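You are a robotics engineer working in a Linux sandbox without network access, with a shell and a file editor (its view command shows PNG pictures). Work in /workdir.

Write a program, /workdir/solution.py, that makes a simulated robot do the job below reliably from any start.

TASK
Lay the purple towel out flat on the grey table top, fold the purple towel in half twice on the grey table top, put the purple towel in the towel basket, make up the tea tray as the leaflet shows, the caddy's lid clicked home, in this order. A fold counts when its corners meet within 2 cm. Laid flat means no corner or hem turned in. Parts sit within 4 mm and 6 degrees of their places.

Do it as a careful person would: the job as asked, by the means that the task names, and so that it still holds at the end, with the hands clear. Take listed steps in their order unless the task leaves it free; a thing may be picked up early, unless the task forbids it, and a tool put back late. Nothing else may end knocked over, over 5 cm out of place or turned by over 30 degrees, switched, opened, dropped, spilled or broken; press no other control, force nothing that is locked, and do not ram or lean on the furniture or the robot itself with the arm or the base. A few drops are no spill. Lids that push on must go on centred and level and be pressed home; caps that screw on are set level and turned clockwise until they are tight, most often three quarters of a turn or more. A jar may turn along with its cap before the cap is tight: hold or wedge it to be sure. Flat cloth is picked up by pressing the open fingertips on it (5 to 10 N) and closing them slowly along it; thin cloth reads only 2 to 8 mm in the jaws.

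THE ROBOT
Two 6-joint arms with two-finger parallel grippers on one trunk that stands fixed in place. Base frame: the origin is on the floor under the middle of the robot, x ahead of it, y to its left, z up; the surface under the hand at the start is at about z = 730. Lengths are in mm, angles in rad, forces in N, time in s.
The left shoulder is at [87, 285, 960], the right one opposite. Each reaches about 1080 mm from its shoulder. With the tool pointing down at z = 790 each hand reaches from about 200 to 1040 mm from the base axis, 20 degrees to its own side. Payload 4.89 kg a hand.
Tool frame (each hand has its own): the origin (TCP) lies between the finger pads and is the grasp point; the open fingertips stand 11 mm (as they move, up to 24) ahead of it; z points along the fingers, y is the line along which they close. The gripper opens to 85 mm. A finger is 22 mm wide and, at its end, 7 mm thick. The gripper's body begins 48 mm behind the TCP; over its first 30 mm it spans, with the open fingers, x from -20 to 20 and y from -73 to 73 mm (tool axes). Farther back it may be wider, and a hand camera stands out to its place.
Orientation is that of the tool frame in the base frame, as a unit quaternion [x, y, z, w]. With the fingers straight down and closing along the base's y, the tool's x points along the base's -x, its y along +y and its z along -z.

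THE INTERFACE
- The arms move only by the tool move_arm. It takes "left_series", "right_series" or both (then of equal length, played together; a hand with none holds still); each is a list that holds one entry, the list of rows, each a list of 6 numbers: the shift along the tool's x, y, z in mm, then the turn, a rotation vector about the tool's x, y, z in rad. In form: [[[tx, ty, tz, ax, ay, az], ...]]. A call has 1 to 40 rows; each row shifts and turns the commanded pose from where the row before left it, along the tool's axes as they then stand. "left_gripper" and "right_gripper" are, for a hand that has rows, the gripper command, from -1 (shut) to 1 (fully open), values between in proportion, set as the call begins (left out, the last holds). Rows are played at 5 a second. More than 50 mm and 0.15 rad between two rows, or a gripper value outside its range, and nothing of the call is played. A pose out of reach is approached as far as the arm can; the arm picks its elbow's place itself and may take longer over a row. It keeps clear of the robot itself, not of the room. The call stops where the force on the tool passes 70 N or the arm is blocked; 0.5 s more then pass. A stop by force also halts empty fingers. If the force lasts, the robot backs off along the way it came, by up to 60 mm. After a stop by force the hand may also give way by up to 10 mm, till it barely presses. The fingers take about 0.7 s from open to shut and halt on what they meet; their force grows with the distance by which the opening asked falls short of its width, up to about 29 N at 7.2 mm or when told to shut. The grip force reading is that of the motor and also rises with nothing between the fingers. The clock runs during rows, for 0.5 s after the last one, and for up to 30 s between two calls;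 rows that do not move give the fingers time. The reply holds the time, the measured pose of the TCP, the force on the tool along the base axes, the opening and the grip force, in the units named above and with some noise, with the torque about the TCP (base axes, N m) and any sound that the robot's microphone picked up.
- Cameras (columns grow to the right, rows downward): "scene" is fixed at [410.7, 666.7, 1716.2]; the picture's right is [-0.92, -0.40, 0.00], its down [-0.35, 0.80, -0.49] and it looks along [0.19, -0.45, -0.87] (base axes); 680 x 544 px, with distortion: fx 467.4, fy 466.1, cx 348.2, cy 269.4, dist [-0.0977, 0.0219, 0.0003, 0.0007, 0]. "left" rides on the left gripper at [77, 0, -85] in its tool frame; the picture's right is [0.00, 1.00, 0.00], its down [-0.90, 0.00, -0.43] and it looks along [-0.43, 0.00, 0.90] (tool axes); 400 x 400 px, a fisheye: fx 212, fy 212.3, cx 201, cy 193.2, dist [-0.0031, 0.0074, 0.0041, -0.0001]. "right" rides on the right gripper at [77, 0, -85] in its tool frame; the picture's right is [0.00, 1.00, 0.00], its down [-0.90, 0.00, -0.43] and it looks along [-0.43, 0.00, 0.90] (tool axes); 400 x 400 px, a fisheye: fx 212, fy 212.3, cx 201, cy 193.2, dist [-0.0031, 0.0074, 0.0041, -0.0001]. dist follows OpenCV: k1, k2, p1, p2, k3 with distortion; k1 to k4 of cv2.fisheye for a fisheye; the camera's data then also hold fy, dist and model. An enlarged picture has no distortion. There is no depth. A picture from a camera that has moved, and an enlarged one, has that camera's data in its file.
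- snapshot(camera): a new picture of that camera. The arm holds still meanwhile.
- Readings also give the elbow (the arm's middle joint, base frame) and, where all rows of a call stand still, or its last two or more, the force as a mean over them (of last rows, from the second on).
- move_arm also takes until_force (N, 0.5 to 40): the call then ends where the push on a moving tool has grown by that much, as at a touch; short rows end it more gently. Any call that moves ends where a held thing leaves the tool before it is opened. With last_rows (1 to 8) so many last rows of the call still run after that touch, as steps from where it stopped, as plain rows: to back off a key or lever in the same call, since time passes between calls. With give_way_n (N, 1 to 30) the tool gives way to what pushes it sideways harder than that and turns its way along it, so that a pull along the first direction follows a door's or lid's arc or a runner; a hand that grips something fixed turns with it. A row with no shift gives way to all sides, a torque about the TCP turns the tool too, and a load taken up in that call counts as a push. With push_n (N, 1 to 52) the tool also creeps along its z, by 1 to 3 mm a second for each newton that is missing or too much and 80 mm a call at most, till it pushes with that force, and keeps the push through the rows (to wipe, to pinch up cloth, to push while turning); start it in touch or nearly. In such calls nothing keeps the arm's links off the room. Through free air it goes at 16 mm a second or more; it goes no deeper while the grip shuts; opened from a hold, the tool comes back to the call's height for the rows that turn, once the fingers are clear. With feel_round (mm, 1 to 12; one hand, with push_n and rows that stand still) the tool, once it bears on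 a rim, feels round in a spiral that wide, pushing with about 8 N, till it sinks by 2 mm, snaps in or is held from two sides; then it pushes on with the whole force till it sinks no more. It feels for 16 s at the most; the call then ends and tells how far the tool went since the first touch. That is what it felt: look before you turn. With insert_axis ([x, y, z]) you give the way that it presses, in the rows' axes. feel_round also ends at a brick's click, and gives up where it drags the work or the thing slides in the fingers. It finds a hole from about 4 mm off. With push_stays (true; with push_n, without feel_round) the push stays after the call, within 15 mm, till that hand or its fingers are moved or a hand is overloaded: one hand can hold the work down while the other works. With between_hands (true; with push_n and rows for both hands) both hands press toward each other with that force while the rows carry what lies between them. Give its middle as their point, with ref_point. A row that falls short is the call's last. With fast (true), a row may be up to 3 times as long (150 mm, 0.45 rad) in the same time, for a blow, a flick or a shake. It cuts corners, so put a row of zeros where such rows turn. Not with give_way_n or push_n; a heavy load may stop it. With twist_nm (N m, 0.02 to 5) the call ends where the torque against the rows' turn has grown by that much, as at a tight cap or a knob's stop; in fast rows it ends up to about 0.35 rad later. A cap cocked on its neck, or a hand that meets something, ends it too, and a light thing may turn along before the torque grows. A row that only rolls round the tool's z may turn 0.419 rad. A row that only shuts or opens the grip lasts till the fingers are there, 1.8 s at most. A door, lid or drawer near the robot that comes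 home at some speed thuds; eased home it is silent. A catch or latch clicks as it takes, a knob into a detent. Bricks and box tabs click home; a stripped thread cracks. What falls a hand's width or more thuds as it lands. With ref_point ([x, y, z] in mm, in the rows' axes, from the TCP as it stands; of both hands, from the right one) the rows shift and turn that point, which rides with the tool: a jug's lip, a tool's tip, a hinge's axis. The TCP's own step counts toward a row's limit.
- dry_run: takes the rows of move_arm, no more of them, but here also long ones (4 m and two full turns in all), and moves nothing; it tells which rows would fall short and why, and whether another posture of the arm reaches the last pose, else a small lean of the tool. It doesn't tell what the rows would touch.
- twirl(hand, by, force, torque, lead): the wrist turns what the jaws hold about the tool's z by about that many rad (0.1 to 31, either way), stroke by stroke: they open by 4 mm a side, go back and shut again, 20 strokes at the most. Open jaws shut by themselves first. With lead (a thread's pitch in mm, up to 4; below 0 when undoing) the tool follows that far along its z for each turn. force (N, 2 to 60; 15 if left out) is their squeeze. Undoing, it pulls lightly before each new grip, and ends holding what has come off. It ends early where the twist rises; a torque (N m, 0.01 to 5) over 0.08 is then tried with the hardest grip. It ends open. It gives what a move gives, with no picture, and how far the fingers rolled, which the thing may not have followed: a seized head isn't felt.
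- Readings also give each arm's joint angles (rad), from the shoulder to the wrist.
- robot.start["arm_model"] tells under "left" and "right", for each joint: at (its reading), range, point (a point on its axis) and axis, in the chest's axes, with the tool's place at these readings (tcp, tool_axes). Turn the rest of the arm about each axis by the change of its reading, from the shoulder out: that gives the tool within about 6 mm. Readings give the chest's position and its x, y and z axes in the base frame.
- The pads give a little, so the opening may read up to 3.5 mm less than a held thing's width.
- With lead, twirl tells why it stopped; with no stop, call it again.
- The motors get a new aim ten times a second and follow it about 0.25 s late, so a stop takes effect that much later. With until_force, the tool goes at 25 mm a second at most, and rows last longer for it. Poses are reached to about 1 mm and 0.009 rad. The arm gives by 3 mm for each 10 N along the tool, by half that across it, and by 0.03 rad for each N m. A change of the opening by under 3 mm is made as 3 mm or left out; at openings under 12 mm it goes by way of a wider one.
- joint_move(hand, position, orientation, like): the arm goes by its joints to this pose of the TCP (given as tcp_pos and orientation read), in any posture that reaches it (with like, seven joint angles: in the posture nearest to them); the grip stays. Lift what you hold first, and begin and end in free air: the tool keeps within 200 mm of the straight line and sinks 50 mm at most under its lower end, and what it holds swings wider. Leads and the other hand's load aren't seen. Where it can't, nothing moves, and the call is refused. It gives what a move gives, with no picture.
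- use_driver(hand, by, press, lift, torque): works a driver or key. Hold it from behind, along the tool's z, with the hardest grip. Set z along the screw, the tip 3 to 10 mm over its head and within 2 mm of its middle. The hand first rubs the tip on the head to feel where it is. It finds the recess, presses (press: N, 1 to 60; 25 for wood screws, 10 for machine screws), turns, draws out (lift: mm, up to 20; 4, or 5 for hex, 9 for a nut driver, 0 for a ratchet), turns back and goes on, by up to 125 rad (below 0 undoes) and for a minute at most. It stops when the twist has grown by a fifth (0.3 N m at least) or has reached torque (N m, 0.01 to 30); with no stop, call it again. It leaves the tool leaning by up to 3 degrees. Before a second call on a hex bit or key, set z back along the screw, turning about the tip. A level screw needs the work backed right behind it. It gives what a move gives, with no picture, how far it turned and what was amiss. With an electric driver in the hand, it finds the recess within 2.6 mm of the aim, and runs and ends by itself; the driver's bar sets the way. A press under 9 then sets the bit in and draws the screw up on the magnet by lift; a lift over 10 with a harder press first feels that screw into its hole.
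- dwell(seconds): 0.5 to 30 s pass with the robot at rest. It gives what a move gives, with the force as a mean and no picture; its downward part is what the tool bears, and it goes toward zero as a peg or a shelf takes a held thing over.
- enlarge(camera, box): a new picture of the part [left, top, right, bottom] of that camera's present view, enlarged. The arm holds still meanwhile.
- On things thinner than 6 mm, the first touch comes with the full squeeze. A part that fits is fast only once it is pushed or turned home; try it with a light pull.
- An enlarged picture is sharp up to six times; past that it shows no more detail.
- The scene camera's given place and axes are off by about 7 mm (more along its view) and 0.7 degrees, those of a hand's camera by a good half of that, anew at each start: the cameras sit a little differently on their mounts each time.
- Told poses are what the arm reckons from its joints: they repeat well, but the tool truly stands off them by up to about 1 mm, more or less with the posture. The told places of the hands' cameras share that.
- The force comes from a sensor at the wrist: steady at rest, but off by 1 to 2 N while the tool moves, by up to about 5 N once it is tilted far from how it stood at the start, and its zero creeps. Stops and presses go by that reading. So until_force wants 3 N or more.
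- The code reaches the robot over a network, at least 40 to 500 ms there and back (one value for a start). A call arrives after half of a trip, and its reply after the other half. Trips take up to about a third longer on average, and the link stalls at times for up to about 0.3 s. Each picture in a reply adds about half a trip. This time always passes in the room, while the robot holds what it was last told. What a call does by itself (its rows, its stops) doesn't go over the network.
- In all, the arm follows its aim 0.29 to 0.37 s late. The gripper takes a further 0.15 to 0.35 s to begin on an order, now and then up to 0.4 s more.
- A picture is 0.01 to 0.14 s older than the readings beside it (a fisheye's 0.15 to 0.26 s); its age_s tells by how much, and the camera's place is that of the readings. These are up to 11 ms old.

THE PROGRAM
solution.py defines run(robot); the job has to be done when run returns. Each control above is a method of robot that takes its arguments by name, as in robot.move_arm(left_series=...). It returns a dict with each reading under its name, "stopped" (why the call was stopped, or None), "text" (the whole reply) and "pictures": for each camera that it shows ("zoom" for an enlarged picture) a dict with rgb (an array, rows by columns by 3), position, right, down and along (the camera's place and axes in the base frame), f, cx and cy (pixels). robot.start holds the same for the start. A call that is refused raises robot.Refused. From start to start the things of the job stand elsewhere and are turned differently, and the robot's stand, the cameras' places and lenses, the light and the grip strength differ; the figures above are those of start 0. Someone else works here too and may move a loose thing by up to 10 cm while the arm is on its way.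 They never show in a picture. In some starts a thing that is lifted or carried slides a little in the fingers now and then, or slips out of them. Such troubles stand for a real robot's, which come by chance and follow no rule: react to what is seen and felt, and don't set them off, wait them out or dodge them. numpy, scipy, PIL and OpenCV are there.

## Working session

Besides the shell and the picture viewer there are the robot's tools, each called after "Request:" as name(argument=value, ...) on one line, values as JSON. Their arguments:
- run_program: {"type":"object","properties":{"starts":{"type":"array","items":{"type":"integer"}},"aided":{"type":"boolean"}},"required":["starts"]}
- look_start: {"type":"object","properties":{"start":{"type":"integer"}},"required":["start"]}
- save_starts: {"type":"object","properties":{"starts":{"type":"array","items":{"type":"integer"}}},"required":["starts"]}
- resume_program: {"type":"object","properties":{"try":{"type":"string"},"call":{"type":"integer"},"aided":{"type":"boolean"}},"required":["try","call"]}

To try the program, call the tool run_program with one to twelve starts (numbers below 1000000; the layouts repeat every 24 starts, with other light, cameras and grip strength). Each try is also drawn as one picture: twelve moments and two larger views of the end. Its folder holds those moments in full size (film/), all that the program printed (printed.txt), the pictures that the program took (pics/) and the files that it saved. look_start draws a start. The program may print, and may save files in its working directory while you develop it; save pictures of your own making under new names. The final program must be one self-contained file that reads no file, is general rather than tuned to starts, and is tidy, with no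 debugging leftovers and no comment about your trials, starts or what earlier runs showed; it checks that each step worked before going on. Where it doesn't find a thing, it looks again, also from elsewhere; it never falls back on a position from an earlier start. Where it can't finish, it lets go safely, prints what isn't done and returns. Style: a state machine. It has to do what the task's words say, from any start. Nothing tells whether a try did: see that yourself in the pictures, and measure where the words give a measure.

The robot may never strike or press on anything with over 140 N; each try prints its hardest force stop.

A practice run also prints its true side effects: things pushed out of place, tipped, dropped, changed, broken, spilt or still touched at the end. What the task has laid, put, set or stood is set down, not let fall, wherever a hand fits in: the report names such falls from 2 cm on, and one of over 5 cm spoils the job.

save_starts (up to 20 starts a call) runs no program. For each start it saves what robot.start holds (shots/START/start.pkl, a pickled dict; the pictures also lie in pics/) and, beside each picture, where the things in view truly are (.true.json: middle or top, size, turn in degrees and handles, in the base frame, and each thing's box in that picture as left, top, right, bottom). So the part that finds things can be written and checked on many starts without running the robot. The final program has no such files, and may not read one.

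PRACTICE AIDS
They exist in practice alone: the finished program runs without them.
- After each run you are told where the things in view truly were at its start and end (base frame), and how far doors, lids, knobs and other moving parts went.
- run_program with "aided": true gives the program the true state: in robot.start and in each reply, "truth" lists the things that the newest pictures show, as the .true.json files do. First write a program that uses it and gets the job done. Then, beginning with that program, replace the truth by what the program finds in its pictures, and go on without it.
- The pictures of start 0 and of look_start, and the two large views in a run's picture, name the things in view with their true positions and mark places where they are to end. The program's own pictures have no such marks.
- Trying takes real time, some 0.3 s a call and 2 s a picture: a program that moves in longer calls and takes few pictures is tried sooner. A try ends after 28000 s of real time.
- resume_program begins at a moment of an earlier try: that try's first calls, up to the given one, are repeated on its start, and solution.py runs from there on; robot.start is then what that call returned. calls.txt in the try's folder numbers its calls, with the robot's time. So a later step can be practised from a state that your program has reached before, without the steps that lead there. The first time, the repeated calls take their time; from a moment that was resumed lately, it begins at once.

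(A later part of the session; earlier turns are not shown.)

```bash
cd /workdir; cat runs/074_start2402/log.txt | cut -c1-300; ls runs/074_start2402/pics; python3 - <<'E'
import cv2,glob,numpy as np
fs=sorted(glob.glob('runs/074_start2402/pics/*_zoom.png'))
print(fs)
ims=[cv2.resize(cv2.imread(f),(390,390)) for f in fs]
cv2.imwrite('tmp/a.png',np.vstack([np.hstack(ims[0::2]),np.hstack(ims[1::2])]))
E
```

```text
   #1 snapshot {'camera': 'left'}
   #2 snapshot {'camera': 'right'}
   #3 422.0 l [541.6, -105.7, 759.7, 97.3, -0.2, 0.0] F[1.1, 0.4, 7.3] w6.8 g13.0 j134   
   #3 422.0 r [755.3, -235.4, 763.3, 116.0, 0.1, -0.2] F[-1.0, -0.3, 6.5] w4.8 g6.2 j-112   
   #4 snapshot {'camera': 'scene'}
   #5 enlarge {'camera': 'scene', 'box': [257, 147, 367, 247]}
   #6 enlarge {'camera': 'right', 'box': [110, 190, 290, 370]}
   #7 snapshot {'camera': 'scene'}
landed [[564.0, -52.0, 733.0], [707.0, -248.0, 734.0], [734.0, -223.0, 731.0], [595.0, -21.0, 733.0]] {'left': [542.0, -106.0, 736.0], 'right': [755.0, -235.0, 739.0]} [(6.8, 13.0), (4.8, 6.2)]
   #8 426.3 l [541.5, -105.8, 761.8, 97.3, -0.2, -0.2] F[-1.1, 0.7, 1.2] w24.0 g0.1 j134   
   #8 426.3 r [755.1, -235.2, 765.6, 116.0, 0.1, -0.2] F[0.6, 0.0, 0.6] w23.6 g0.1 j-112   
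   #9 enlarge {'camera': 'scene', 'box': [257, 146, 367, 246]}
   #10 enlarge {'camera': 'right', 'box': [110, 190, 290, 370]}
   #11 snapshot {'camera': 'scene'}
opened [[558.0, -52.0, 733.0], [700.0, -250.0, 737.0], [726.0, -226.0, 732.0], [601.0, -15.0, 733.0]] {'left': [542.0, -106.0, 738.0], 'right': [755.0, -235.0, 742.0]} [(24.0, 0.1), (23.6, 0.1)]
   #12 427.8 l [540.5, -105.4, 771.2, 97.3, 0.2, 0.5] F[-1.0, 0.4, -0.1] w24.0 g0.0 j134   
   #12 427.8 r [754.8, -235.1, 774.6, 116.0, 0.1, -0.4] F[0.3, -0.3, 0.1] w23.6 g0.1 j-112   
   #13 enlarge {'camera': 'scene', 'box': [257, 143, 367, 243]}
   #14 enlarge {'camera': 'right', 'box': [110, 190, 290, 370]}
   #15 snapshot {'camera': 'scene'}
back 15 [[557.0, -52.0, 733.0], [700.0, -251.0, 737.0], [725.0, -226.0, 732.0], [602.0, -15.0, 733.0]] {'left': [540.0, -105.0, 747.0], 'right': [755.0, -235.0, 751.0]} [(24.0, 0.0), (23.6, 0.1)]
   #16 429.5 l [540.1, -105.2, 796.1, 97.3, 0.4, 0.5] F[-1.9, 0.8, 0.0] w24.0 g0.0 j134   
   #16 429.5 r [755.2, -235.0, 799.9, 116.0, 0.1, -0.4] F[0.4, -0.2, -0.5] w23.6 g0.1 j-112   
   #17 enlarge {'camera': 'scene', 'box': [256, 133, 366, 233]}
   #18 enlarge {'camera': 'right', 'box': [110, 190, 290, 370]}
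   #19 snapshot {'camera': 'scene'}
back 40 [[557.0, -52.0, 733.0], [700.0, -251.0, 737.0], [725.0, -226.0, 732.0], [602.0, -15.0, 733.0]] {'left': [540.0, -105.0, 772.0], 'right': [755.0, -235.0, 776.0]} [(24.0, 0.0), (23.6, 0.1)]
   #20 431.2 l [538.6, -105.1, 836.0, 97.3, 0.6, 1.0] F[-1.8, 1.0, -0.2] w24.0 g0.0 j134   
   #20 431.2 r [755.9, -234.7, 839.8, 116.0, 0.1, -0.4] F[-0.1, 0.2, -0.2] w23.6 g0.0 j-112   
   #21 enlarge {'camera': 'scene', 'box': [256, 118, 366, 218]}
   #22 enlarge {'camera': 'right', 'box': [110, 190, 290, 370]}
   #23 snapshot {'camera': 'scene'}
up [[557.0, -52.0, 733.0], [700.0, -251.0, 737.0], [725.0, -226.0, 732.0], [602.0, -15.0, 733.0]] {'left': [538.0, -105.0, 812.0], 'right': [756.0, -235.0, 816.0]} [(24.0, 0.0), (23.6, 0.0)]
207_left.json
207_left.png
208_right.json
208_right.png
210_scene.json
210_scene.png
211_zoom.json
211_zoom.png
212_zoom.json
212_zoom.png
213_scene.json
213_scene.png
215_zoom.json
215_zoom.png
216_zoom.json
216_zoom.png
217_scene.json
217_scene.png
219_zoom.json
219_zoom.png
220_zoom.json
220_zoom.png
221_scene.json
221_scene.png
223_zoom.json
223_zoom.png
224_zoom.json
224_zoom.png
225_scene.json
225_scene.png
227_zoom.json
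227_zoom.png
228_zoom.json
228_zoom.png
229_scene.json
229_scene.png
['runs/074_start2402/pics/211_zoom.png', 'runs/074_start2402/pics/212_zoom.png', 'runs/074_start2402/pics/215_zoom.png', 'runs/074_start2402/pics/216_zoom.png', 'runs/074_start2402/pics/219_zoom.png', 'runs/074_start2402/pics/220_zoom.png', 'runs/074_start2402/pics/223_zoom.png', 'runs/074_start2402/pics/224_zoom.png', 'runs/074_start2402/pics/227_zoom.png', 'runs/074_start2402/pics/228_zoom.png']
```

```bash
cd /workdir; cat > tmp/callof.py <<'E'
import sys,glob
run=sys.argv[1]
pics=sorted(int(f.split('/')[-1].split('_')[0]) for f in glob.glob(run+'/pics/*_zoom.png'))
calls=[int(l.split()[0]) for l in open(run+'/calls.txt') if 'enlarge' in l]
m=dict(zip(pics,calls))
print({int(p):m[int(p)] for p in sys.argv[2:]})
E
python3 tmp/callof.py runs/073_start2402 161 175 349 364; python3 tmp/callof.py runs/073_start2404 193 207; sed -n 128,147p runs/073_start2402/calls.txt; echo;  sed -n 156,175p runs/073_start2404/calls.txt
```

```text
{161: 133, 175: 145, 349: 305, 364: 319}
{193: 161, 207: 173}
128 302.0 s move_arm
129 303.4 s move_arm
130 304.9 s move_arm
131 309.3 s move_arm
132 313.5 s move_arm
133 313.6 s enlarge
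134 318.2 s move_arm
135 319.6 s move_arm
136 321.2 s move_arm
137 322.8 s move_arm
138 325.0 s move_arm
139 326.5 s move_arm
140 329.9 s move_arm
141 331.9 s move_arm
142 333.5 s move_arm
143 337.9 s move_arm
144 342.7 s move_arm
145 342.8 s enlarge
146 345.4 s move_arm
147 346.8 s move_arm

156 357.7 s move_arm
157 359.0 s move_arm
158 360.5 s move_arm
159 364.9 s move_arm
160 369.0 s move_arm
161 369.2 s enlarge
162 373.6 s move_arm
163 374.9 s move_arm
164 376.5 s move_arm
165 378.1 s move_arm
166 380.3 s move_arm
167 381.9 s move_arm
168 385.2 s move_arm
169 387.0 s move_arm
170 388.5 s move_arm
171 392.9 s move_arm
172 397.6 s move_arm
173 397.7 s enlarge
174 401.4 s move_arm
175 405.5 s move_arm
```

Request:
resume_program(try="073_start2402", call=140, aided=true)

```text
start 2402: the program ran to its end; ended at 339 s after 23 calls; force stops 0; side effects: none; picture: runs/075_start2402/film.png
truly, at the start (base frame, mm): purple towel middle [653.0, -30.0, 751.0], its own corners [[558.0, 7.0, 736.0], [610.0, -97.0, 733.0], [636.0, -155.0, 738.0], [763.0, 87.0, 739.0]], 31% lying open; grey table top top [808.0, -80.0, 730.0], turned -90.0 degrees; chaki basket top [713.0, -440.0, 734.0], turned -77.0 degrees; lacquer tea tray middle [568.0, 216.0, 740.0], turned -77.0 degrees; clay teapot middle [835.0, 325.0, 762.0], turned 38.0 degrees; tea strainer middle [742.0, 176.0, 749.0], turned -90.0 degrees; clay teapot lid middle [878.0, 175.0, 744.0], turned -175.0 degrees; copper caddy middle [514.0, -300.0, 762.0], turned 29.0 degrees; inner caddy lid middle [501.0, -606.0, 739.0], turned 164.0 degrees; celadon cup middle [830.0, -12.0, 758.0], turned -121.0 degrees; celadon cup middle [548.0, -204.0, 758.0], turned 43.0 degrees; wrapped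 sweet middle [886.0, -197.0, 738.0], turned 127.0 degrees; outer caddy lid middle [471.0, -508.0, 745.0], turned -155.0 degrees; towel basket middle [713.0, -440.0, 744.0], turned -77.0 degrees
truly, at the end (base frame, mm): purple towel middle [539.0, -113.0, 737.0], its own corners [[460.0, 46.0, 733.0], [546.0, -239.0, 746.0], [467.0, -271.0, 735.0], [473.0, 41.0, 733.0]], 48% lying open; grey table top top [808.0, -80.0, 730.0], turned -90.0 degrees; chaki basket top [713.0, -440.0, 734.0], turned -77.0 degrees; lacquer tea tray middle [568.0, 216.0, 740.0], turned -77.0 degrees; clay teapot middle [835.0, 325.0, 762.0], turned 38.0 degrees; tea strainer middle [742.0, 176.0, 749.0], turned -90.0 degrees; clay teapot lid middle [878.0, 175.0, 744.0], turned -175.0 degrees; copper caddy middle [503.0, -369.0, 762.0], turned 20.0 degrees; inner caddy lid middle [501.0, -606.0, 739.0], turned 164.0 degrees; celadon cup middle [704.0, 350.0, 758.0], turned -101.0 degrees; celadon cup middle [543.0, 492.0, 758.0], turned 113.0 degrees; wrapped sweet middle [886.0, -197.0, 738.0], turned 127.0 degrees; outer caddy lid middle [471.0, -508.0, 745.0], turned -155.0 degrees; towel basket middle [713.0, -440.0, 744.0], turned -77.0 degrees
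```

Request:
resume_program(try="073_start2404", call=168, aided=true)

```text
start 2404: the program ran to its end; ended at 395 s after 23 calls; force stops 0; side effects: none; picture: runs/076_start2404/film.png
truly, at the start (base frame, mm): purple towel middle [727.0, 30.0, 750.0], its own corners [[628.0, 75.0, 738.0], [678.0, -32.0, 733.0], [704.0, -94.0, 738.0], [837.0, 146.0, 739.0]], 31% lying open; grey table top top [908.0, 20.0, 730.0], turned -90.0 degrees; chaki basket top [882.0, -326.0, 734.0], turned -91.0 degrees; lacquer tea tray middle [665.0, 364.0, 740.0], turned -99.0 degrees; clay teapot middle [925.0, 502.0, 762.0], turned 129.0 degrees; tea strainer middle [861.0, 266.0, 749.0], turned -153.0 degrees; clay teapot lid middle [979.0, 253.0, 744.0], turned -86.0 degrees; copper caddy middle [621.0, -169.0, 762.0], turned -172.0 degrees; inner caddy lid middle [704.0, -169.0, 739.0], turned 53.0 degrees; celadon cup middle [958.0, 116.0, 758.0], turned 9.0 degrees; celadon cup middle [748.0, 158.0, 758.0], turned 132.0 degrees; wrapped sweet middle [931.0, -117.0, 738.0], turned -109.0 degrees; outer caddy lid middle [656.0, -343.0, 745.0], turned 53.0 degrees
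truly, at the end (base frame, mm): purple towel middle [635.0, -13.0, 736.0], its own corners [[572.0, 154.0, 737.0], [533.0, -154.0, 733.0], [564.0, -173.0, 733.0], [568.0, 141.0, 733.0]], 53% lying open; grey table top top [908.0, 20.0, 730.0], turned -90.0 degrees; chaki basket top [882.0, -326.0, 734.0], turned -91.0 degrees; lacquer tea tray middle [665.0, 364.0, 740.0], turned -99.0 degrees; clay teapot middle [925.0, 502.0, 762.0], turned 129.0 degrees; tea strainer middle [861.0, 266.0, 749.0], turned -153.0 degrees; clay teapot lid middle [979.0, 253.0, 744.0], turned -86.0 degrees; copper caddy middle [618.0, 630.0, 762.0], turned -112.0 degrees; inner caddy lid middle [596.0, -269.0, 739.0], turned 43.0 degrees; celadon cup middle [797.0, 571.0, 758.0], turned 50.0 degrees; celadon cup middle [817.0, 350.0, 758.0], turned -177.0 degrees; wrapped sweet middle [940.0, 346.0, 738.0], turned -55.0 degrees; outer caddy lid middle [656.0, -343.0, 745.0], turned 53.0 degrees; towel basket middle [882.0, -326.0, 744.0], turned -91.0 degrees
```

```bash
cd /workdir; for r in 075_start2402 076_start2404; do grep -v "snapshot\|enlarge" runs/$r/log.txt | cut -c1-300; done; python3 - <<'E'
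import cv2,glob,numpy as np
rows=[]
for r in ('075_start2402','076_start2404'):
    fs=sorted(glob.glob(f'runs/{r}/pics/*_zoom.png'))
    ims=[cv2.resize(cv2.imread(f),(390,390)) for f in fs]
    rows+=[np.hstack(ims[0::2]),np.hstack(ims[1::2])]
cv2.imwrite('tmp/a.png',np.vstack(rows))
E
```

```text
   #3 331.2 l [498.3, 27.3, 768.5, -89.7, -0.1, 34.4] F[-1.2, -0.7, 1.4] w3.6 g20.8 j-58   
   #3 331.2 r [497.7, -245.1, 768.0, 90.6, 0.1, -34.9] F[-2.0, 3.1, 2.2] w4.0 g20.8 j-85   
landed [[499.0, 45.0, 766.0], [505.0, -262.0, 758.0], [473.0, -273.0, 735.0], [473.0, 41.0, 733.0]] {'left': [512.0, 27.0, 749.0], 'right': [511.0, -245.0, 748.0]} [(3.6, 20.8), (4.0, 20.8)]
   #8 333.8 l [498.3, 27.3, 768.5, -89.7, -0.1, 34.4] F[-1.3, 0.3, 1.1] w23.6 g0.1 j-58   
   #8 333.8 r [497.7, -245.1, 768.4, 90.6, 0.1, -34.9] F[-2.4, 2.0, 3.0] w24.0 g0.0 j-85   
opened [[490.0, 33.0, 787.0], [508.0, -260.0, 769.0], [468.0, -271.0, 736.0], [473.0, 41.0, 733.0]] {'left': [512.0, 27.0, 749.0], 'right': [511.0, -245.0, 749.0]} [(23.6, 0.1), (24.0, 0.0)]
   #12 335.4 l [489.3, 27.4, 780.3, -89.7, -0.1, 34.4] F[-0.6, 0.4, 1.1] w23.6 g0.0 j-58   
   #12 335.4 r [488.7, -245.2, 779.7, 90.6, 0.1, -34.9] F[-2.6, 1.8, 0.6] w24.0 g0.0 j-84   
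back 15 [[479.0, 35.0, 781.0], [497.0, -250.0, 781.0], [467.0, -271.0, 735.0], [473.0, 41.0, 733.0]] {'left': [503.0, 27.0, 760.0], 'right': [502.0, -245.0, 760.0]} [(23.6, 0.0), (24.0, 0.0)]
   #16 337.1 l [475.3, 27.9, 801.1, -89.7, -0.1, 34.4] F[0.0, -0.1, 0.8] w23.6 g0.0 j-56   
   #16 337.1 r [475.1, -245.8, 800.4, 90.6, 0.1, -35.0] F[-2.5, 1.6, 1.2] w24.0 g0.2 j-84   
back 40 [[480.0, 37.0, 780.0], [540.0, -264.0, 748.0], [467.0, -271.0, 735.0], [473.0, 41.0, 733.0]] {'left': [489.0, 28.0, 781.0], 'right': [489.0, -246.0, 781.0]} [(23.6, 0.0), (24.0, 0.2)]
   #20 338.8 l [475.0, 28.1, 848.3, -89.7, 0.1, 34.4] F[-0.2, 0.4, 0.9] w23.6 g0.1 j-56   
   #20 338.8 r [474.7, -246.1, 847.3, 90.6, 0.1, -34.9] F[-2.9, 1.0, 1.1] w24.0 g0.0 j-84   
up [[460.0, 46.0, 733.0], [546.0, -239.0, 746.0], [467.0, -271.0, 735.0], [473.0, 41.0, 733.0]] {'left': [489.0, 28.0, 828.0], 'right': [488.0, -246.0, 828.0]} [(23.6, 0.1), (24.0, 0.0)]
   #3 386.5 l [592.3, 131.4, 768.8, -90.3, 0.3, 34.7] F[-0.7, -0.1, 1.4] w2.8 g29.3 j-73   
   #3 386.5 r [590.5, -143.8, 767.2, 90.2, -0.1, -34.6] F[-1.5, 0.3, 2.2] w4.0 g17.3 j-74   
landed [[595.0, 149.0, 765.0], [597.0, -160.0, 759.0], [570.0, -174.0, 735.0], [568.0, 142.0, 737.0]] {'left': [606.0, 131.0, 749.0], 'right': [604.0, -144.0, 747.0]} [(2.8, 29.3), (4.0, 17.3)]
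   #8 389.2 l [592.3, 131.4, 768.8, -90.3, 0.3, 34.7] F[-1.3, 0.6, 0.9] w23.6 g0.1 j-73   
   #8 389.2 r [590.4, -143.8, 767.7, 90.2, -0.1, -34.6] F[-1.6, -1.0, 3.6] w24.0 g0.1 j-74   
opened [[581.0, 147.0, 771.0], [596.0, -163.0, 767.0], [565.0, -173.0, 735.0], [568.0, 141.0, 735.0]] {'left': [606.0, 131.0, 749.0], 'right': [604.0, -144.0, 748.0]} [(23.6, 0.1), (24.0, 0.1)]
   #12 390.8 l [584.5, 131.3, 780.7, -90.3, 0.3, 34.7] F[-0.8, 0.2, 1.3] w23.6 g0.1 j-73   
   #12 390.8 r [582.3, -143.9, 779.2, 90.2, -0.1, -34.6] F[-1.4, -1.2, 0.5] w24.0 g0.0 j-74   
back 15 [[583.0, 143.0, 775.0], [576.0, -152.0, 787.0], [564.0, -173.0, 734.0], [568.0, 141.0, 735.0]] {'left': [598.0, 131.0, 761.0], 'right': [596.0, -144.0, 759.0]} [(23.6, 0.1), (24.0, 0.0)]
   #16 392.4 l [570.3, 131.8, 800.7, -90.3, 0.3, 34.7] F[-1.0, 0.4, 1.2] w23.6 g0.0 j-73   
   #16 392.4 r [568.2, -143.8, 799.1, 90.2, -0.1, -34.6] F[-0.6, -1.0, 0.0] w24.0 g0.1 j-74   
back 40 [[572.0, 154.0, 737.0], [567.0, -141.0, 793.0], [564.0, -173.0, 735.0], [568.0, 141.0, 733.0]] {'left': [584.0, 132.0, 781.0], 'right': [582.0, -144.0, 779.0]} [(23.6, 0.0), (24.0, 0.1)]
   #20 394.1 l [570.7, 131.7, 848.0, -90.3, 0.3, 34.7] F[-1.6, 0.0, 0.5] w23.6 g0.0 j-73   
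   #20 394.1 r [568.7, -143.6, 846.6, 90.1, -0.0, -34.5] F[-0.8, -1.0, 1.0] w24.0 g0.1 j-74   
up [[572.0, 154.0, 737.0], [533.0, -154.0, 733.0], [564.0, -173.0, 733.0], [568.0, 141.0, 733.0]] {'left': [584.0, 132.0, 828.0], 'right': [582.0, -144.0, 827.0]} [(23.6, 0.0), (24.0, 0.1)]
```

View /workdir/tmp/a.png

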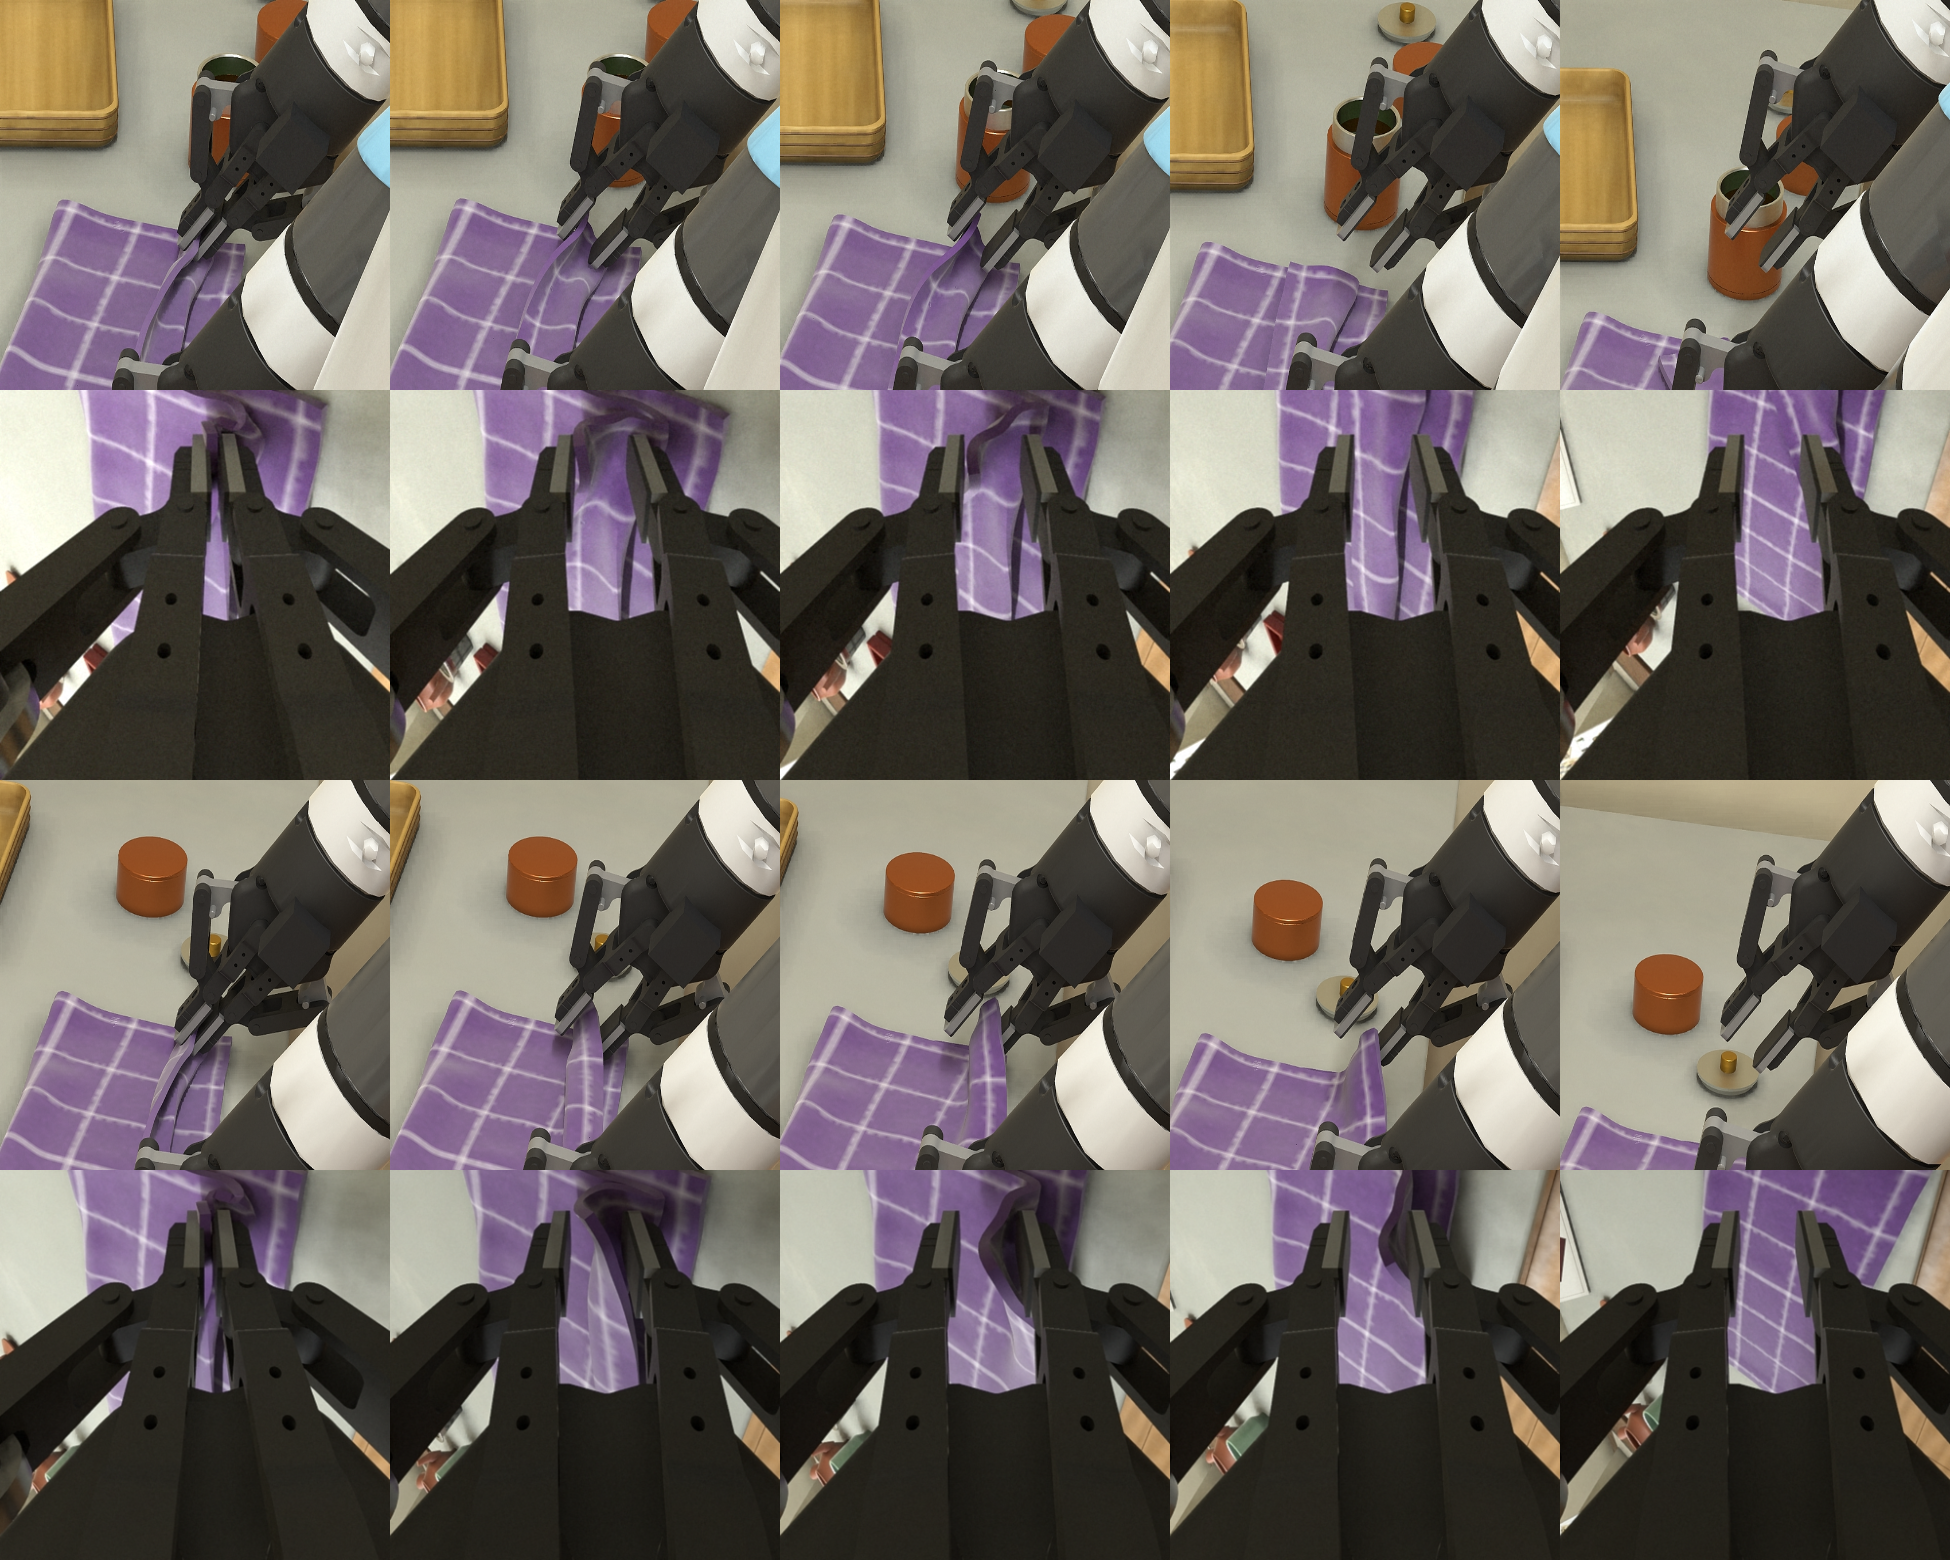

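```bash
cd /workdir; python3 tmp/fs.py '072*'; cat tmp/e073.txt | cut -d'|' -f1,2; cat tmp/pa.py
```

```text
72_start253 flat rot -1 sides [316. 317. 308. 308.]
      fold_first ok FL-NL [11.  9.] FR-NR [-11.  12.] max 16
      fold_second ok FL [ 9. 10.] FR [ 5. 11.] NR [14.  5.] spread 15 z [ 3.  9. 17. 29.]
      turn_pad ok FL [9. 9.] FR [ 5. 10.] NR [13.  4.] spread 14 z [ 3.  9. 17. 29.]
      stow ok FL [ 1. 15.] FR [-1. 18.] NR [ 2. 16.] spread 18 z [ 7.  7. 14. 28.]
72_start254 flat rot 0 sides [315. 314. 313. 311.]
      fold_first ok FL-NL [11.  5.] FR-NR [-4.  9.] max 12
      fold_second ok FL [11.  6.] FR [3. 6.] NR [ 8. -6.] spread 13 z [ 3. 10. 17. 31.]
      turn_pad ok FL [10.  5.] FR [4. 5.] NR [ 8. -8.] spread 14 z [ 3. 10. 16. 30.]
      stow ok FL [ 2. 12.] FR [-2. 16.] NR [-4.  7.] spread 16 z [ 7.  7. 15. 32.]
72_start255 flat rot -3 sides [317. 313. 302. 312.]
72_start255 flat rot 0 sides [314. 314. 307. 310.]
      fold_first ok FL-NL [14.  5.] FR-NR [5. 7.] max 15
      fold_second ok FL [15.  6.] FR [9. 5.] NR [ 3. -7.] spread 18 z [ 3. 10. 17. 23.]
      turn_pad ok FL [14.  5.] FR [8. 4.] NR [ 3. -9.] spread 18 z [ 3. 10. 17. 23.]
      stow ok FL [ 4. 10.] FR [ 2. 10.] NR [-8.  2.] spread 14 z [ 7.  9. 16. 24.]
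72_start256 flat rot -0 sides [316. 310. 314. 310.]
      fold_first ok FL-NL [-8.  1.] FR-NR [-8.  7.] max 11
      fold_second ok FL [-10.  -0.] FR [-9.  1.] NR [ -5. -18.] spread 19 z [ 3.  4. 19. 30.]
      turn_pad ok FL [-9.  1.] FR [-8.  1.] NR [ -6. -18.] spread 20 z [ 3.  4. 18. 29.]
      stow ok FL [-13.   5.] FR [-10.  10.] NR [-10.  -6.] spread 15 z [ 7.  7. 16. 31.]
72_start257 flat rot 0 sides [318. 311. 299. 312.]
72_start257 flat rot -0 sides [315. 315. 315. 310.]
      fold_first ok FL-NL [6. 9.] FR-NR [-16.  14.] max 21
      fold_second ok FL [5. 9.] FR [ 1. 12.] NR [20. 11.] spread 22 z [ 3.  8. 18. 29.]
      turn_pad ok FL [4. 9.] FR [ 0. 11.] NR [19.  9.] spread 21 z [ 3.  8. 18. 28.]
      stow ok FL [ 0. 16.] FR [-1. 20.] NR [12. 20.] spread 23 z [ 7.  7. 13. 28.]
72_start258 flat rot -0 sides [317. 315. 307. 310.]
      fold_first ok FL-NL [3. 7.] FR-NR [-12.  14.] max 18
      fold_second ok FL [1. 7.] FR [-1.  8.] NR [10.  4.] spread 12 z [ 3.  7. 16. 30.]
      turn_pad ok FL [1. 7.] FR [-2.  7.] NR [9. 3.] spread 12 z [ 3.  7. 16. 30.]
      stow ok FL [ 1. 13.] FR [-2. 15.] NR [ 3. 14.] spread 15 z [ 7.  7. 14. 30.]
72_start259 flat rot 1 sides [317. 314. 305. 311.]
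72_start259 flat rot 0 sides [314. 312. 314. 308.]
      fold_first ok FL-NL [4. 8.] FR-NR [-5.  7.] max 9
      fold_second ok FL [3. 8.] FR [-1.  8.] NR [ 4. -1.] spread 10 z [ 3.  9. 16. 27.]
      turn_pad ok FL [3. 7.] FR [-0.  7.] NR [ 5. -1.] spread 10 z [ 3.  9. 16. 26.]
      stow ok FL [-2. 13.] FR [-2. 14.] NR [-4.  8.] spread 14 z [ 7.  7. 15. 29.]
72_start260 flat rot -2 sides [317. 315. 310. 316.]
72_start260 flat rot -1 sides [317. 316. 309. 311.]
      fold_first ok FL-NL [7. 3.] FR-NR [-10.  10.] max 14
      fold_second ok FL [6. 4.] FR [ 7. 11.] NR [14. -3.] spread 15 z [ 3. 10. 19. 30.]
      turn_pad ok FL [6. 3.] FR [ 8. 10.] NR [15. -5.] spread 16 z [ 3. 10. 18. 30.]
      stow ok FL [-1. 14.] FR [ 2. 20.] NR [ 5. 10.] spread 20 z [ 7.  7. 15. 30.]
72_start261 flat rot -0 sides [316. 315. 307. 309.]
      fold_first ok FL-NL [11. 11.] FR-NR [-11.  16.] max 19
      fold_second ok FL [10. 12.] FR [ 5. 11.] NR [14.  6.] spread 16 z [ 3.  7. 15. 30.]
      turn_pad ok FL [10. 11.] FR [ 6. 11.] NR [13.  4.] spread 15 z [ 3.  7. 15. 30.]
      stow ok FL [ 3. 18.] FR [ 1. 21.] NR [ 2. 17.] spread 21 z [ 7.  7. 14. 30.]
72_start262 flat rot -0 sides [317. 314. 313. 315.]
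72_start262 flat rot 1 sides [317. 313. 311. 311.]
      fold_first ok FL-NL [11.  5.] FR-NR [-13.  10.] max 16
      fold_second ok FL [11.  6.] FR [6. 9.] NR [15. -2.] spread 15 z [ 3.  9. 16. 27.]
      turn_pad ok FL [11.  6.] FR [6. 8.] NR [15. -2.] spread 16 z [ 3.  9. 16. 27.]
      stow ok FL [-1. 14.] FR [-0. 20.] NR [ 3. 13.] spread 20 z [ 7.  7. 14. 29.]
72_start263 flat rot -1 sides [318. 310. 305. 314.]
72_start263 flat rot -0 sides [313. 311. 309. 310.]
72_start263 flat rot 0 sides [314. 313. 309. 307.]
      fold_first ok FL-NL [-3.  7.] FR-NR [-10.   9.] max 13
      fold_second ok FL [-3.  7.] FR [-5.  8.] NR [2. 4.] spread 9 z [ 3.  8. 17. 30.]
      turn_pad ok FL [-4.  7.] FR [-6.  8.] NR [2. 3.] spread 10 z [ 3.  8. 17. 30.]
      stow ok FL [-9. 12.] FR [-9. 17.] NR [-5. 16.] spread 19 z [ 7.  7. 12. 30.]
72_start264 flat rot -1 sides [318. 314. 311. 317.]
72_start264 flat rot -2 sides [313. 313. 314. 314.]
72_start264 flat rot 0 sides [316. 316. 314. 314.]
      fold_first ok FL-NL [8. 3.] FR-NR [-7.  6.] max 9
      fold_second ok FL [8. 3.] FR [2. 4.] NR [ 9. -9.] spread 15 z [ 3.  9. 16. 30.]
      turn_pad ok FL [8. 3.] FR [1. 3.] NR [  7. -12.] spread 17 z [ 3.  9. 16. 30.]
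      stow ok FL [-2.  9.] FR [-8.  9.] NR [-8. -1.] spread 12 z [ 7.  8. 16. 30.]
fold_first 12 mean [ 6.  6. -9. 10.] sd [6. 3. 5. 3.]
fold_second 12 mean [ 5.  7.  2.  8.  9. -1.] sd [7. 3. 5. 3. 7. 8.]
turn_pad 12 mean [ 5.  6.  2.  7.  9. -3.] sd [6. 3. 5. 3. 7. 8.]
stow 12 mean [-1. 13. -2. 16. -1. 10.] sd [5. 3. 4. 4. 6. 7.]
2400|664 -75 661 -76 659 -81 666 -89
2401|690 -531 683 -527 693 -530 700 -522
2402|636 -390 624 -392 632 -386 643 -378
2403|711 -308 709 -307 718 -316 719 -313
2404|816 -404 823 -397 806 -398 811 -403
2405|548 -124 544 -126 543 -135 544 -140
2406|678 -427 660 -421 660 -423 666 -413
2407|817 -510 812 -507 821 -502 829 -502
2408|723 -432 717 -432 721 -431 733 -436
2409|733 -304 732 -308 734 -308 748 -308
2410|721 -322 721 -313 725 -324 732 -325
2411|750 -319 751 -326 750 -326 766 -330
"""peek analysis: fold 1, fold 2, stow"""
import re,glob,sys,json,numpy as np
np.set_printoptions(precision=0,suppress=True,linewidth=220)
def turned(p,a): c,s=np.cos(np.radians(a)),np.sin(np.radians(a)); p=np.array(p,float); p[...,:2]=p[...,:2]@np.array([[c,s],[-s,c]]); return p
def ang(v): return np.degrees(np.arctan2(v[1],v[0]))
f=lambda v:'('+' '.join('%3.0f'%x for x in v)+')'
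want=sys.argv[1]
for d in sorted(sum((glob.glob('/workdir/runs/'+p) for p in sys.argv[2:]),[])):
    L=open(d+'/log.txt').read().split('\n'); state=None; order=None; sil=None; prev=None; P=[]
    for l in L:
        if l.startswith('==='): state=l.split()[1]; P=[]
        if l.startswith('PEEK'): P.append(json.loads(l[5:]))
        m=re.match(r'  \* tidy\? \d (\[\[.*?\]\])',l)
        if m: sil=np.array(eval(m[1]))
        m=re.match(r'TOWEL folds (\d) (\w+) spread \d+ (\[\[.*?\]\])',l)
        if not m: continue
        k=np.array(eval(m[3]),float); fo=int(m[1])
        if fo==0 and m[2]=='ok': order=[np.argmax(k[:,:2]@v) for v in ((-1,1),(-1,-1),(1,-1),(1,1))]
        if order is None: continue
        k=k[order]; Z=np.array([0,0,730.])
        if state==want and P:
            k0,s0=prev; a=ang(s0[0]-s0[1])-90; T=lambda p: turned(p,-a)
            S={p[0]:(np.array(p[1])[order],{s:np.array([*v[:2],730]) for s,v in p[2].items()},p[3]) for p in P}
            S['end']=(k,)+S[P[-1][0]][1:]
            if want=='fold_first':
                for side,far,near,w in (('left',3,0,0),('right',2,1,1)):
                    print(d[-3:],side[0],'tip-finger',' '.join(n[0]+f(T(v[0][far]-v[1][side])) for n,v in S.items()),'| base',' '.join(n[0]+f(T(v[0][near]-k0[near])[:2]) for n,v in S.items()),'w',S['pinched'][2][w])
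            if want=='fold_second':
                print(d[-3:],'NR',' '.join(n[0]+f(T(v[0][1]-v[1]['right'])) for n,v in S.items()),'| FR',' '.join(n[0]+f(T(v[0][2]-v[1]['right'])) for n,v in S.items()),'| base',' '.join(n[0]+f(T(v[0][0]-k0[0])[:2]) for n,v in S.items()))
            if want=='stow':
                c=min(sil,key=lambda p:np.linalg.norm(p-k[:,:2].mean(0))); a=ang(sil.mean(0)-c)
                c0=min(s0,key=lambda p:np.linalg.norm(p-k0[:,:2].mean(0))); a0=ang(s0.mean(0)-c0)
                print(d[-3:],'before',' '.join(f(turned(k0[j]-[*c0,730],-a0)) for j in (0,3,2,1)))
                for n,v in S.items(): print('    %-7s'%n,' '.join(f(turned(v[0][j]-v[1]['right'],-(a0 if n=='pinched' else a))) for j in (0,3,2,1)),v[2][1])
        prev=(k,sil)
```

```bash
cd /workdir; python3 tmp/pa.py stow '072*' | head -40; python3 tmp/pa.py fold_first '072*'; python3 tmp/pa.py fold_second '072*'
```

```text
253 before (  8 -10   3) (  8   3   9) (  4   0  17) ( 14   2  29)
    pinched ( -4  -9   4) ( -8   5  13) (-12   2  18) (-18   3  42) 11.6
    landed  ( -3 -11  19) ( -7   3  28) (-10   2  36) (-14   4  58) 10.9
    opened  (-10 -11  16) (-16   4  26) (-19   3  34) (-12   6  63) 29.6
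    end     (-32  -9   7) (-42   2   7) (-45   3  14) (-42   4  28) 29.6
254 before (  5  -6   3) (  9   5  10) (  4   0  16) ( 16  -5  30)
    pinched ( -4  -5   5) ( -8   5  14) (-13   1  21) (-20  -5  42) 9.9
    landed  ( -2  -6  20) ( -7   4  29) (-10  -0  37) (-15  -4  58) 9.2
    opened  (-11  -8  16) (-17   3  27) (-27   4  50) (-12  -1  64) 30.3
    end     (-35  -6   7) (-42   4   7) (-48   4  15) (-43  -4  32) 30.3
255 before (  4  -3   3) ( 10  11  10) (  7   6  17) ( 12  -7  23)
    pinched ( -6  -1   7) (-11  12  16) (-14   7  22) (-22  -5  42) 10.7
    landed  ( -5  -2  23) (-11  12  32) (-12   5  39) (-16  -5  60) 10.4
    opened  (-12  -3  20) (-19  12  29) (-27   7  48) (-21  -3  60) 30.4
    end     (-37   1   7) (-41  11   9) (-42   9  16) (-44  -3  24) 30.4
256 before (  8   7   3) (  1   1   4) (  1   2  18) ( 17 -10  29)
    pinched ( -4   6   5) ( -5  -0   6) (-15   1  24) (-18  -6  40) 11.5
    landed  ( -4   6  21) ( -5  -1  23) (-13  -0  41) (-13  -5  58) 10.9
    opened  (-12   5  18) (-12  -2  20) (-25   3  46) ( -6  -3  63) 30.1
    end     (-36   6   7) (-49   0   7) (-50   6  16) (-40  -6  31) 30.1
257 before ( 10 -10   3) (  6   0   8) (  2  -1  18) ( 17  11  28)
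    pinched ( -3 -10   5) ( -8   1  12) (-13  -1  22) (-18  11  40) 10.0
    landed  ( -2 -10  20) ( -6   0  29) (-12  -3  39) (-16   9  57) 9.6
    opened  (-11 -10  17) (-16  -1  28) (-21  -4  38) (-12  14  61) 30.3
    end     (-35 -11   7) (-46  -0   7) (-50   2  13) (-41  11  28) 30.3
258 before (  7  -6   3) (  3  -0   7) (  1  -2  16) ( 11   2  30)
    pinched ( -4  -6   4) ( -6   1   8) (-13  -1  20) (-21   5  44) 10.9
    landed  ( -3  -5  20) ( -6   2  25) (-11  -1  37) (-18   2  61) 9.9
    opened  (-11  -6  17) (-15   2  24) (-21  -1  38) (-13   6  67) 29.9
    end     (-38  -7   7) (-47   3   7) (-50   2  14) (-46   5  30) 29.9
259 before (  6  -7   3) (  3   1   9) (  1  -2  16) ( 10  -4  26)
    pinched ( -4  -4   5) ( -9   3  13) (-13   2  21) (-21  -1  43) 9.9
    landed  ( -3  -4  21) ( -8   3  30) (-11   2  38) (-16  -2  61) 9.5
    opened  (-12  -5  18) (-17   3  29) (-21   3  39) (-14   1  66) 29.6
    end     (-38  -4   7) (-49   3   7) (-49   4  15) (-47  -1  29) 29.6
260 before (  6  -9   3) (  8  -2  10) (  5   3  18) ( 20  -2  30)
    pinched ( -5  -8   7) (-11   1  16) (-25   8  42) (-17   5  38) 9.5
    landed  ( -3  -8  22) ( -8  -1  33) (-21   5  60) (-13   6  55) 9.2
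    opened  (-12  -9  19) (-18  -1  30) (-27   9  58) ( -7   7  61) 30.4
    end     (-36  -8   7) (-46   1   7) (-49   7  15) (-40   2  30) 30.4
253 l tip-finger p(  5  19  16) l( -7  19  29) e(-27  21  11) | base p(  2  -2) l(  2  -2) e(  1  -2) w 3.6
253 r tip-finger p(  7 -19  15) l( -6 -17  31) e(-40 -20   6) | base p(  7  -2) l(  7  -2) e(  8  -2) w 5.6
254 l tip-finger p(  4  20  16) l( -8  19  26) e(-32  17  13) | base p(  6   0) l(  6   1) e(  1   0) w 3.1
254 r tip-finger p(  4 -17  14) l( -7 -17  28) e(-34 -19  10) | base p(  6   0) l(  6   0) e(  6   0) w 3.7
255 l tip-finger p(  4  20  16) l( -8  20  29) e(-23  22  13) | base p(  4   0) l(  4   0) e(  3   1) w 4.1
255 r tip-finger p(  5 -17  16) l( -8 -17  29) e(-25 -20  10) | base p(  4   1) l(  4   0) e(  4   0) w 3.5
256 l tip-finger p(  3  20  15) l( -6  19  27) e(-40  19   6) | base p( 10   4) l( 10   5) e( 10   5) w 5.1
256 r tip-finger p(  2 -16  16) l( -9 -16  29) e(-44 -16   8) | base p(  1   4) l(  2   4) e(  2   4) w 3.8
257 l tip-finger p(  4  18  14) l( -6  18  24) e(-35  18  11) | base p(  3  -2) l(  4  -3) e(  1  -2) w 3.3
257 r tip-finger p(  4 -14  14) l( -6 -15  29) e(-44 -15   5) | base p(  7  -2) l(  8  -3) e(  8  -3) w 3.7
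258 l tip-finger p(  7  17  22) l(-12  16  35) e(-35  21   7) | base p(  3  -1) l(  3  -2) e(  2  -2) w 3.1
258 r tip-finger p(  4 -17  15) l( -6 -17  28) e(-39 -16   7) | base p(  5   0) l( 10  -2) e(  8  -1) w 3.9
259 l tip-finger p(  5  16  17) l( -9  16  32) e(-33  20   9) | base p(  4   2) l(  4   2) e(  3   3) w 2.7
259 r tip-finger p(  3 -16  21) l(-11 -16  34) e(-44 -13   8) | base p(  0   2) l( -3   4) e( -2   4) w 4.1
260 l tip-finger p(  5  18  16) l( -8  19  28) e(-31  18  13) | base p(  3  -1) l(  6   0) e(  4   0) w 3.2
260 r tip-finger p(  5 -16  14) l( -6 -17  28) e(-39 -20   9) | base p(  7  -1) l(  7  -1) e(  7  -1) w 4.9
261 l tip-finger p(  5  20  17) l(-11  19  33) e(-27  25  10) | base p(  3  -3) l(  4  -3) e(  3  -2) w 3.6
261 r tip-finger p(  5 -18  14) l( -8 -18  29) e(-40 -18   8) | base p(  8  -2) l(  9  -2) e(  8  -2) w 3.9
262 l tip-finger p(  6  20  18) l( -9  20  33) e(-29  19  10) | base p(  1  -1) l(  2  -1) e(  1  -1) w 4.8
262 r tip-finger p(  5 -20  15) l( -6 -19  29) e(-46 -19   6) | base p(  2  -1) l(  2  -1) e(  2  -1) w 5.1
263 l tip-finger p(  6  20  16) l(-11  18  31) e(-40  25   7) | base p(  3   1) l(  4   2) e(  3   2) w 4.8
263 r tip-finger p(  2 -17  15) l( -6 -17  29) e(-48 -19   8) | base p(  0   0) l(  1  -0) e(  1  -0) w 3.9
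264 l tip-finger p(  5  18  16) l( -7  17  29) e(-30  16  10) | base p(  4   0) l(  4   0) e(  4  -1) w 4.1
264 r tip-finger p(  5 -16  14) l( -7 -18  30) e(-36 -21  10) | base p(  6   0) l(  6   0) e(  6  -1) w 4.3
253 NR p(-12  -2   6) l(-13  -2  26) e(-20  39  29) | FR p(-30   5  24) l(-30  13  32) e(-28  45  17) | base p(  0  -3) l(  0  -5) e( -1  -5)
254 NR p(-19  -2   6) l(-19  -4  21) e(-26  31  31) | FR p(-33   5  27) l(-31  13  36) e(-31  43  17) | base p(  1  -3) l(  1  -3) e(  0  -3)
255 NR p(-20  -5   9) l(-21  -2  28) e(-30  34  23) | FR p(-25   0  29) l(-24  13  42) e(-24  46  17) | base p(  0  -1) l( -1  -2) e( -1  -2)
256 NR p(-16  -2   5) l(-17  -3  22) e(-28  25  30) | FR p(-32  -4  23) l(-32   3  40) e(-33  44  19) | base p( -2  -4) l( -2  -3) e( -2  -3)
257 NR p(-10  -2  10) l( -9  -1  28) e(-13  41  29) | FR p(-26 -10  20) l(-31   5  33) e(-32  42  18) | base p(  0  -5) l(  0  -7) e( -1  -6)
258 NR p(-10  -2   7) l(-11  -3  22) e(-21  37  30) | FR p(-30  -1  21) l(-30   7  34) e(-32  41  16) | base p(  3  -5) l(  2  -7) e(  2  -6)
259 NR p(-19  -3   6) l(-19  -2  24) e(-28  37  27) | FR p(-32   3  26) l(-31  13  36) e(-33  46  16) | base p(  1  -1) l(  1   0) e(  0   0)
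260 NR p(-13  -2   8) l(-13  -2  25) e(-20  35  30) | FR p(-32   1  24) l(-31   8  36) e(-26  48  19) | base p(  1  -4) l(  1  -4) e(  1  -5)
261 NR p(-13  -2   7) l(-13  -2  26) e(-21  36  30) | FR p(-31   2  22) l(-29  13  35) e(-29  42  15) | base p(  0  -6) l( -1  -6) e( -1  -6)
262 NR p(-13  -2   7) l(-13  -3  23) e(-20  36  27) | FR p(-32   6  25) l(-30  13  35) e(-28  48  16) | base p(  0  -1) l(  0  -1) e(  0  -1)
263 NR p(-13  -2   6) l(-13  -4  24) e(-28  40  30) | FR p(-31  -5  25) l(-31  13  34) e(-35  44  17) | base p( -2  -5) l( -3  -7) e( -3  -6)
264 NR p(-17  -3   5) l(-18  -4  21) e(-25  32  30) | FR p(-33   4  26) l(-31  14  37) e(-31  46  16) | base p(  1  -1) l(  1  -3) e(  1  -2)
```

```bash
cd /workdir; diff <(sed -n '/^class Towel/,/^class Job/p' runs/072_start253/solution.py) <(sed -n '/^class Towel/,$p' src/f_towel.py); head -3 runs/072_start253/log.txt runs/072_start254/log.txt | cut -c1-200
```

```text
7,8c7,8
<     # By the number of folds: the height of the edges, and the limits of the width and the depth.
<     FORMS = [(5, (302, 332), (302, 332)), (10, (300, 338), (145, 164)), (14, (145, 180), (145, 174))]
---
>     # By the number of folds: the height of the edges, and the limits of the width, the depth and the disorder.
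>     FORMS = [(5, (302, 332), (302, 332), 0.32), (10, (300, 338), (145, 164), 0.32), (14, (145, 180), (145, 174), 0.36)]
46c46
<         z, widths, depths = self.FORMS[self.folds]
---
>         z, widths, depths, most_disorder = self.FORMS[self.folds]
55c55
<                 and disorder(self.view, corners, z) < (0.32, 0.32, 0.36)[self.folds]
---
>                 and disorder(self.view, corners, z) < most_disorder
121,125c121,126
<         poses = {side: self.rig.pose(side) for side in self.holders}
<         self.rig.grip(poses, max(opening, *map(self.rig.width, poses)))
<         clear = {side: backed_off(np.array([*pose[:4], 0, pose[5]]), 40)[:3] for side, pose in poses.items()}
<         self.lift_off({side: [np.array([*clear[side], *pose[3:]]), np.array([*clear[side][:2], pose[2] + rise, *pose[3:]])]
<                        for side, pose in poses.items()})
---
>         """Open the fingers and draw them up out of the cloth, along their faces."""
>         rig = self.rig
>         poses = {side: rig.pose(side) for side in self.holders}
>         rig.grip(poses, max(opening, *map(rig.width, poses)))
>         clear = {side: shifted(pose, -40 * tool_axes([*pose[:4], 0, pose[5]])[:, 2]) for side, pose in poses.items()}
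>         self.lift_off({side: [clear[side], with_height(clear[side], pose[2] + rise)] for side, pose in poses.items()})
277d277
<             NOTE("twist", splay)
292c292
<     def flip(self, flips, rise, tilt, lift=80):
---
>     def flip(self, flips, rise, tilt, lift):
314c314
<         self.let_go(lift, TUNE("ow", 24))
---
>         self.let_go(lift, 24)
317c317
<         """Both hands bring the far corners onto the near ones.
---
>         """Both hands bring the far corners onto the near ones; they stop short by what unrolls from the fingers.
324,328c324,327
<         for side, far, near, short in (("left", 3, 0, TUNE("f1l", 45)), ("right", 2, 1, TUNE("f1r", 39))):
<             hem = corners[far] - left * SIGN[side] * 20
<             hems[side] = (hem, away, bearing(away) - 90 * SIGN[side])
<             flips[side] = (hem - away * 30, hem + away * ((corners[near] - hem) @ away + short) + left * aside,
<                            hems[side][2], 0)
---
>         for side, far, near, short in (("left", 3, 0, TUNE("f1l", 45)), ("right", 2, 1, TUNE("f1r", 44))):
>             hem, yaw = corners[far] - left * SIGN[side] * 20, bearing(away) - 90 * SIGN[side]
>             goal = hem + away * ((corners[near] - hem) @ away + short) + left * aside
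>             hems[side], flips[side] = (hem, away, yaw), (hem - away * 30, goal, yaw, 0)
330c329
<         self.flip(flips, TUNE("z1", 9), TUNE("t1", 35))
---
>         self.flip(flips, rise=9, tilt=35, lift=80)
336,339c335,338
<         for side, start, end, inward, lean in (("right", 1, 0, TUNE("in2", 25), 25), ("left", 2, 3, -22, 0)):
<             hems[side] = (corners[start] + away * inward, -left, bearing(away))
<             flips[side] = (hems[side][0] + left * 32, corners[end] + away * (inward + TUNE("x2", 8)) - left * TUNE("f2", 49),
<                            bearing(away), lean)
---
>         for side, start, end, inward, lean in (("right", 1, 0, 25, 25), ("left", 2, 3, -22, 0)):
>             hem, yaw = corners[start] + away * inward, bearing(away)
>             goal = corners[end] + away * (inward + TUNE("x2", 8)) - left * TUNE("f2", 51)
>             hems[side], flips[side] = (hem, -left, yaw), (hem + left * 32, goal, yaw, lean)
345c344
<         self.flip(flips, TUNE("z2", 17), TUNE("t2", 25), 50)
---
>         self.flip(flips, rise=18, tilt=30, lift=50)
409,411d407
< # ----------------------------------------------------------------------- job
< 
< class Job:
==> runs/072_start253/log.txt <==
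TUNES {'surveys': 5, 'skip': 4, 'calls': 800, 'only': 'towel', 't2': 35, 'z2': 19}
=== survey call 0 real 0
   #1 2.4 r [369.8, -379.2, 1019.8, 0.0, 0.1, 0.1] F[1.3, 0.1, 0.2] w85.2 g0.1 j-18   

==> runs/072_start254/log.txt <==
TUNES {'surveys': 5, 'skip': 4, 'calls': 800, 'only': 'towel'}
=== survey call 0 real 0
   #1 3.2 l [829.6, 320.4, 1058.1, 0.3, -5.0, 0.2] F[-0.3, 0.1, 0.1] w85.3 g0.0 j-2   
```

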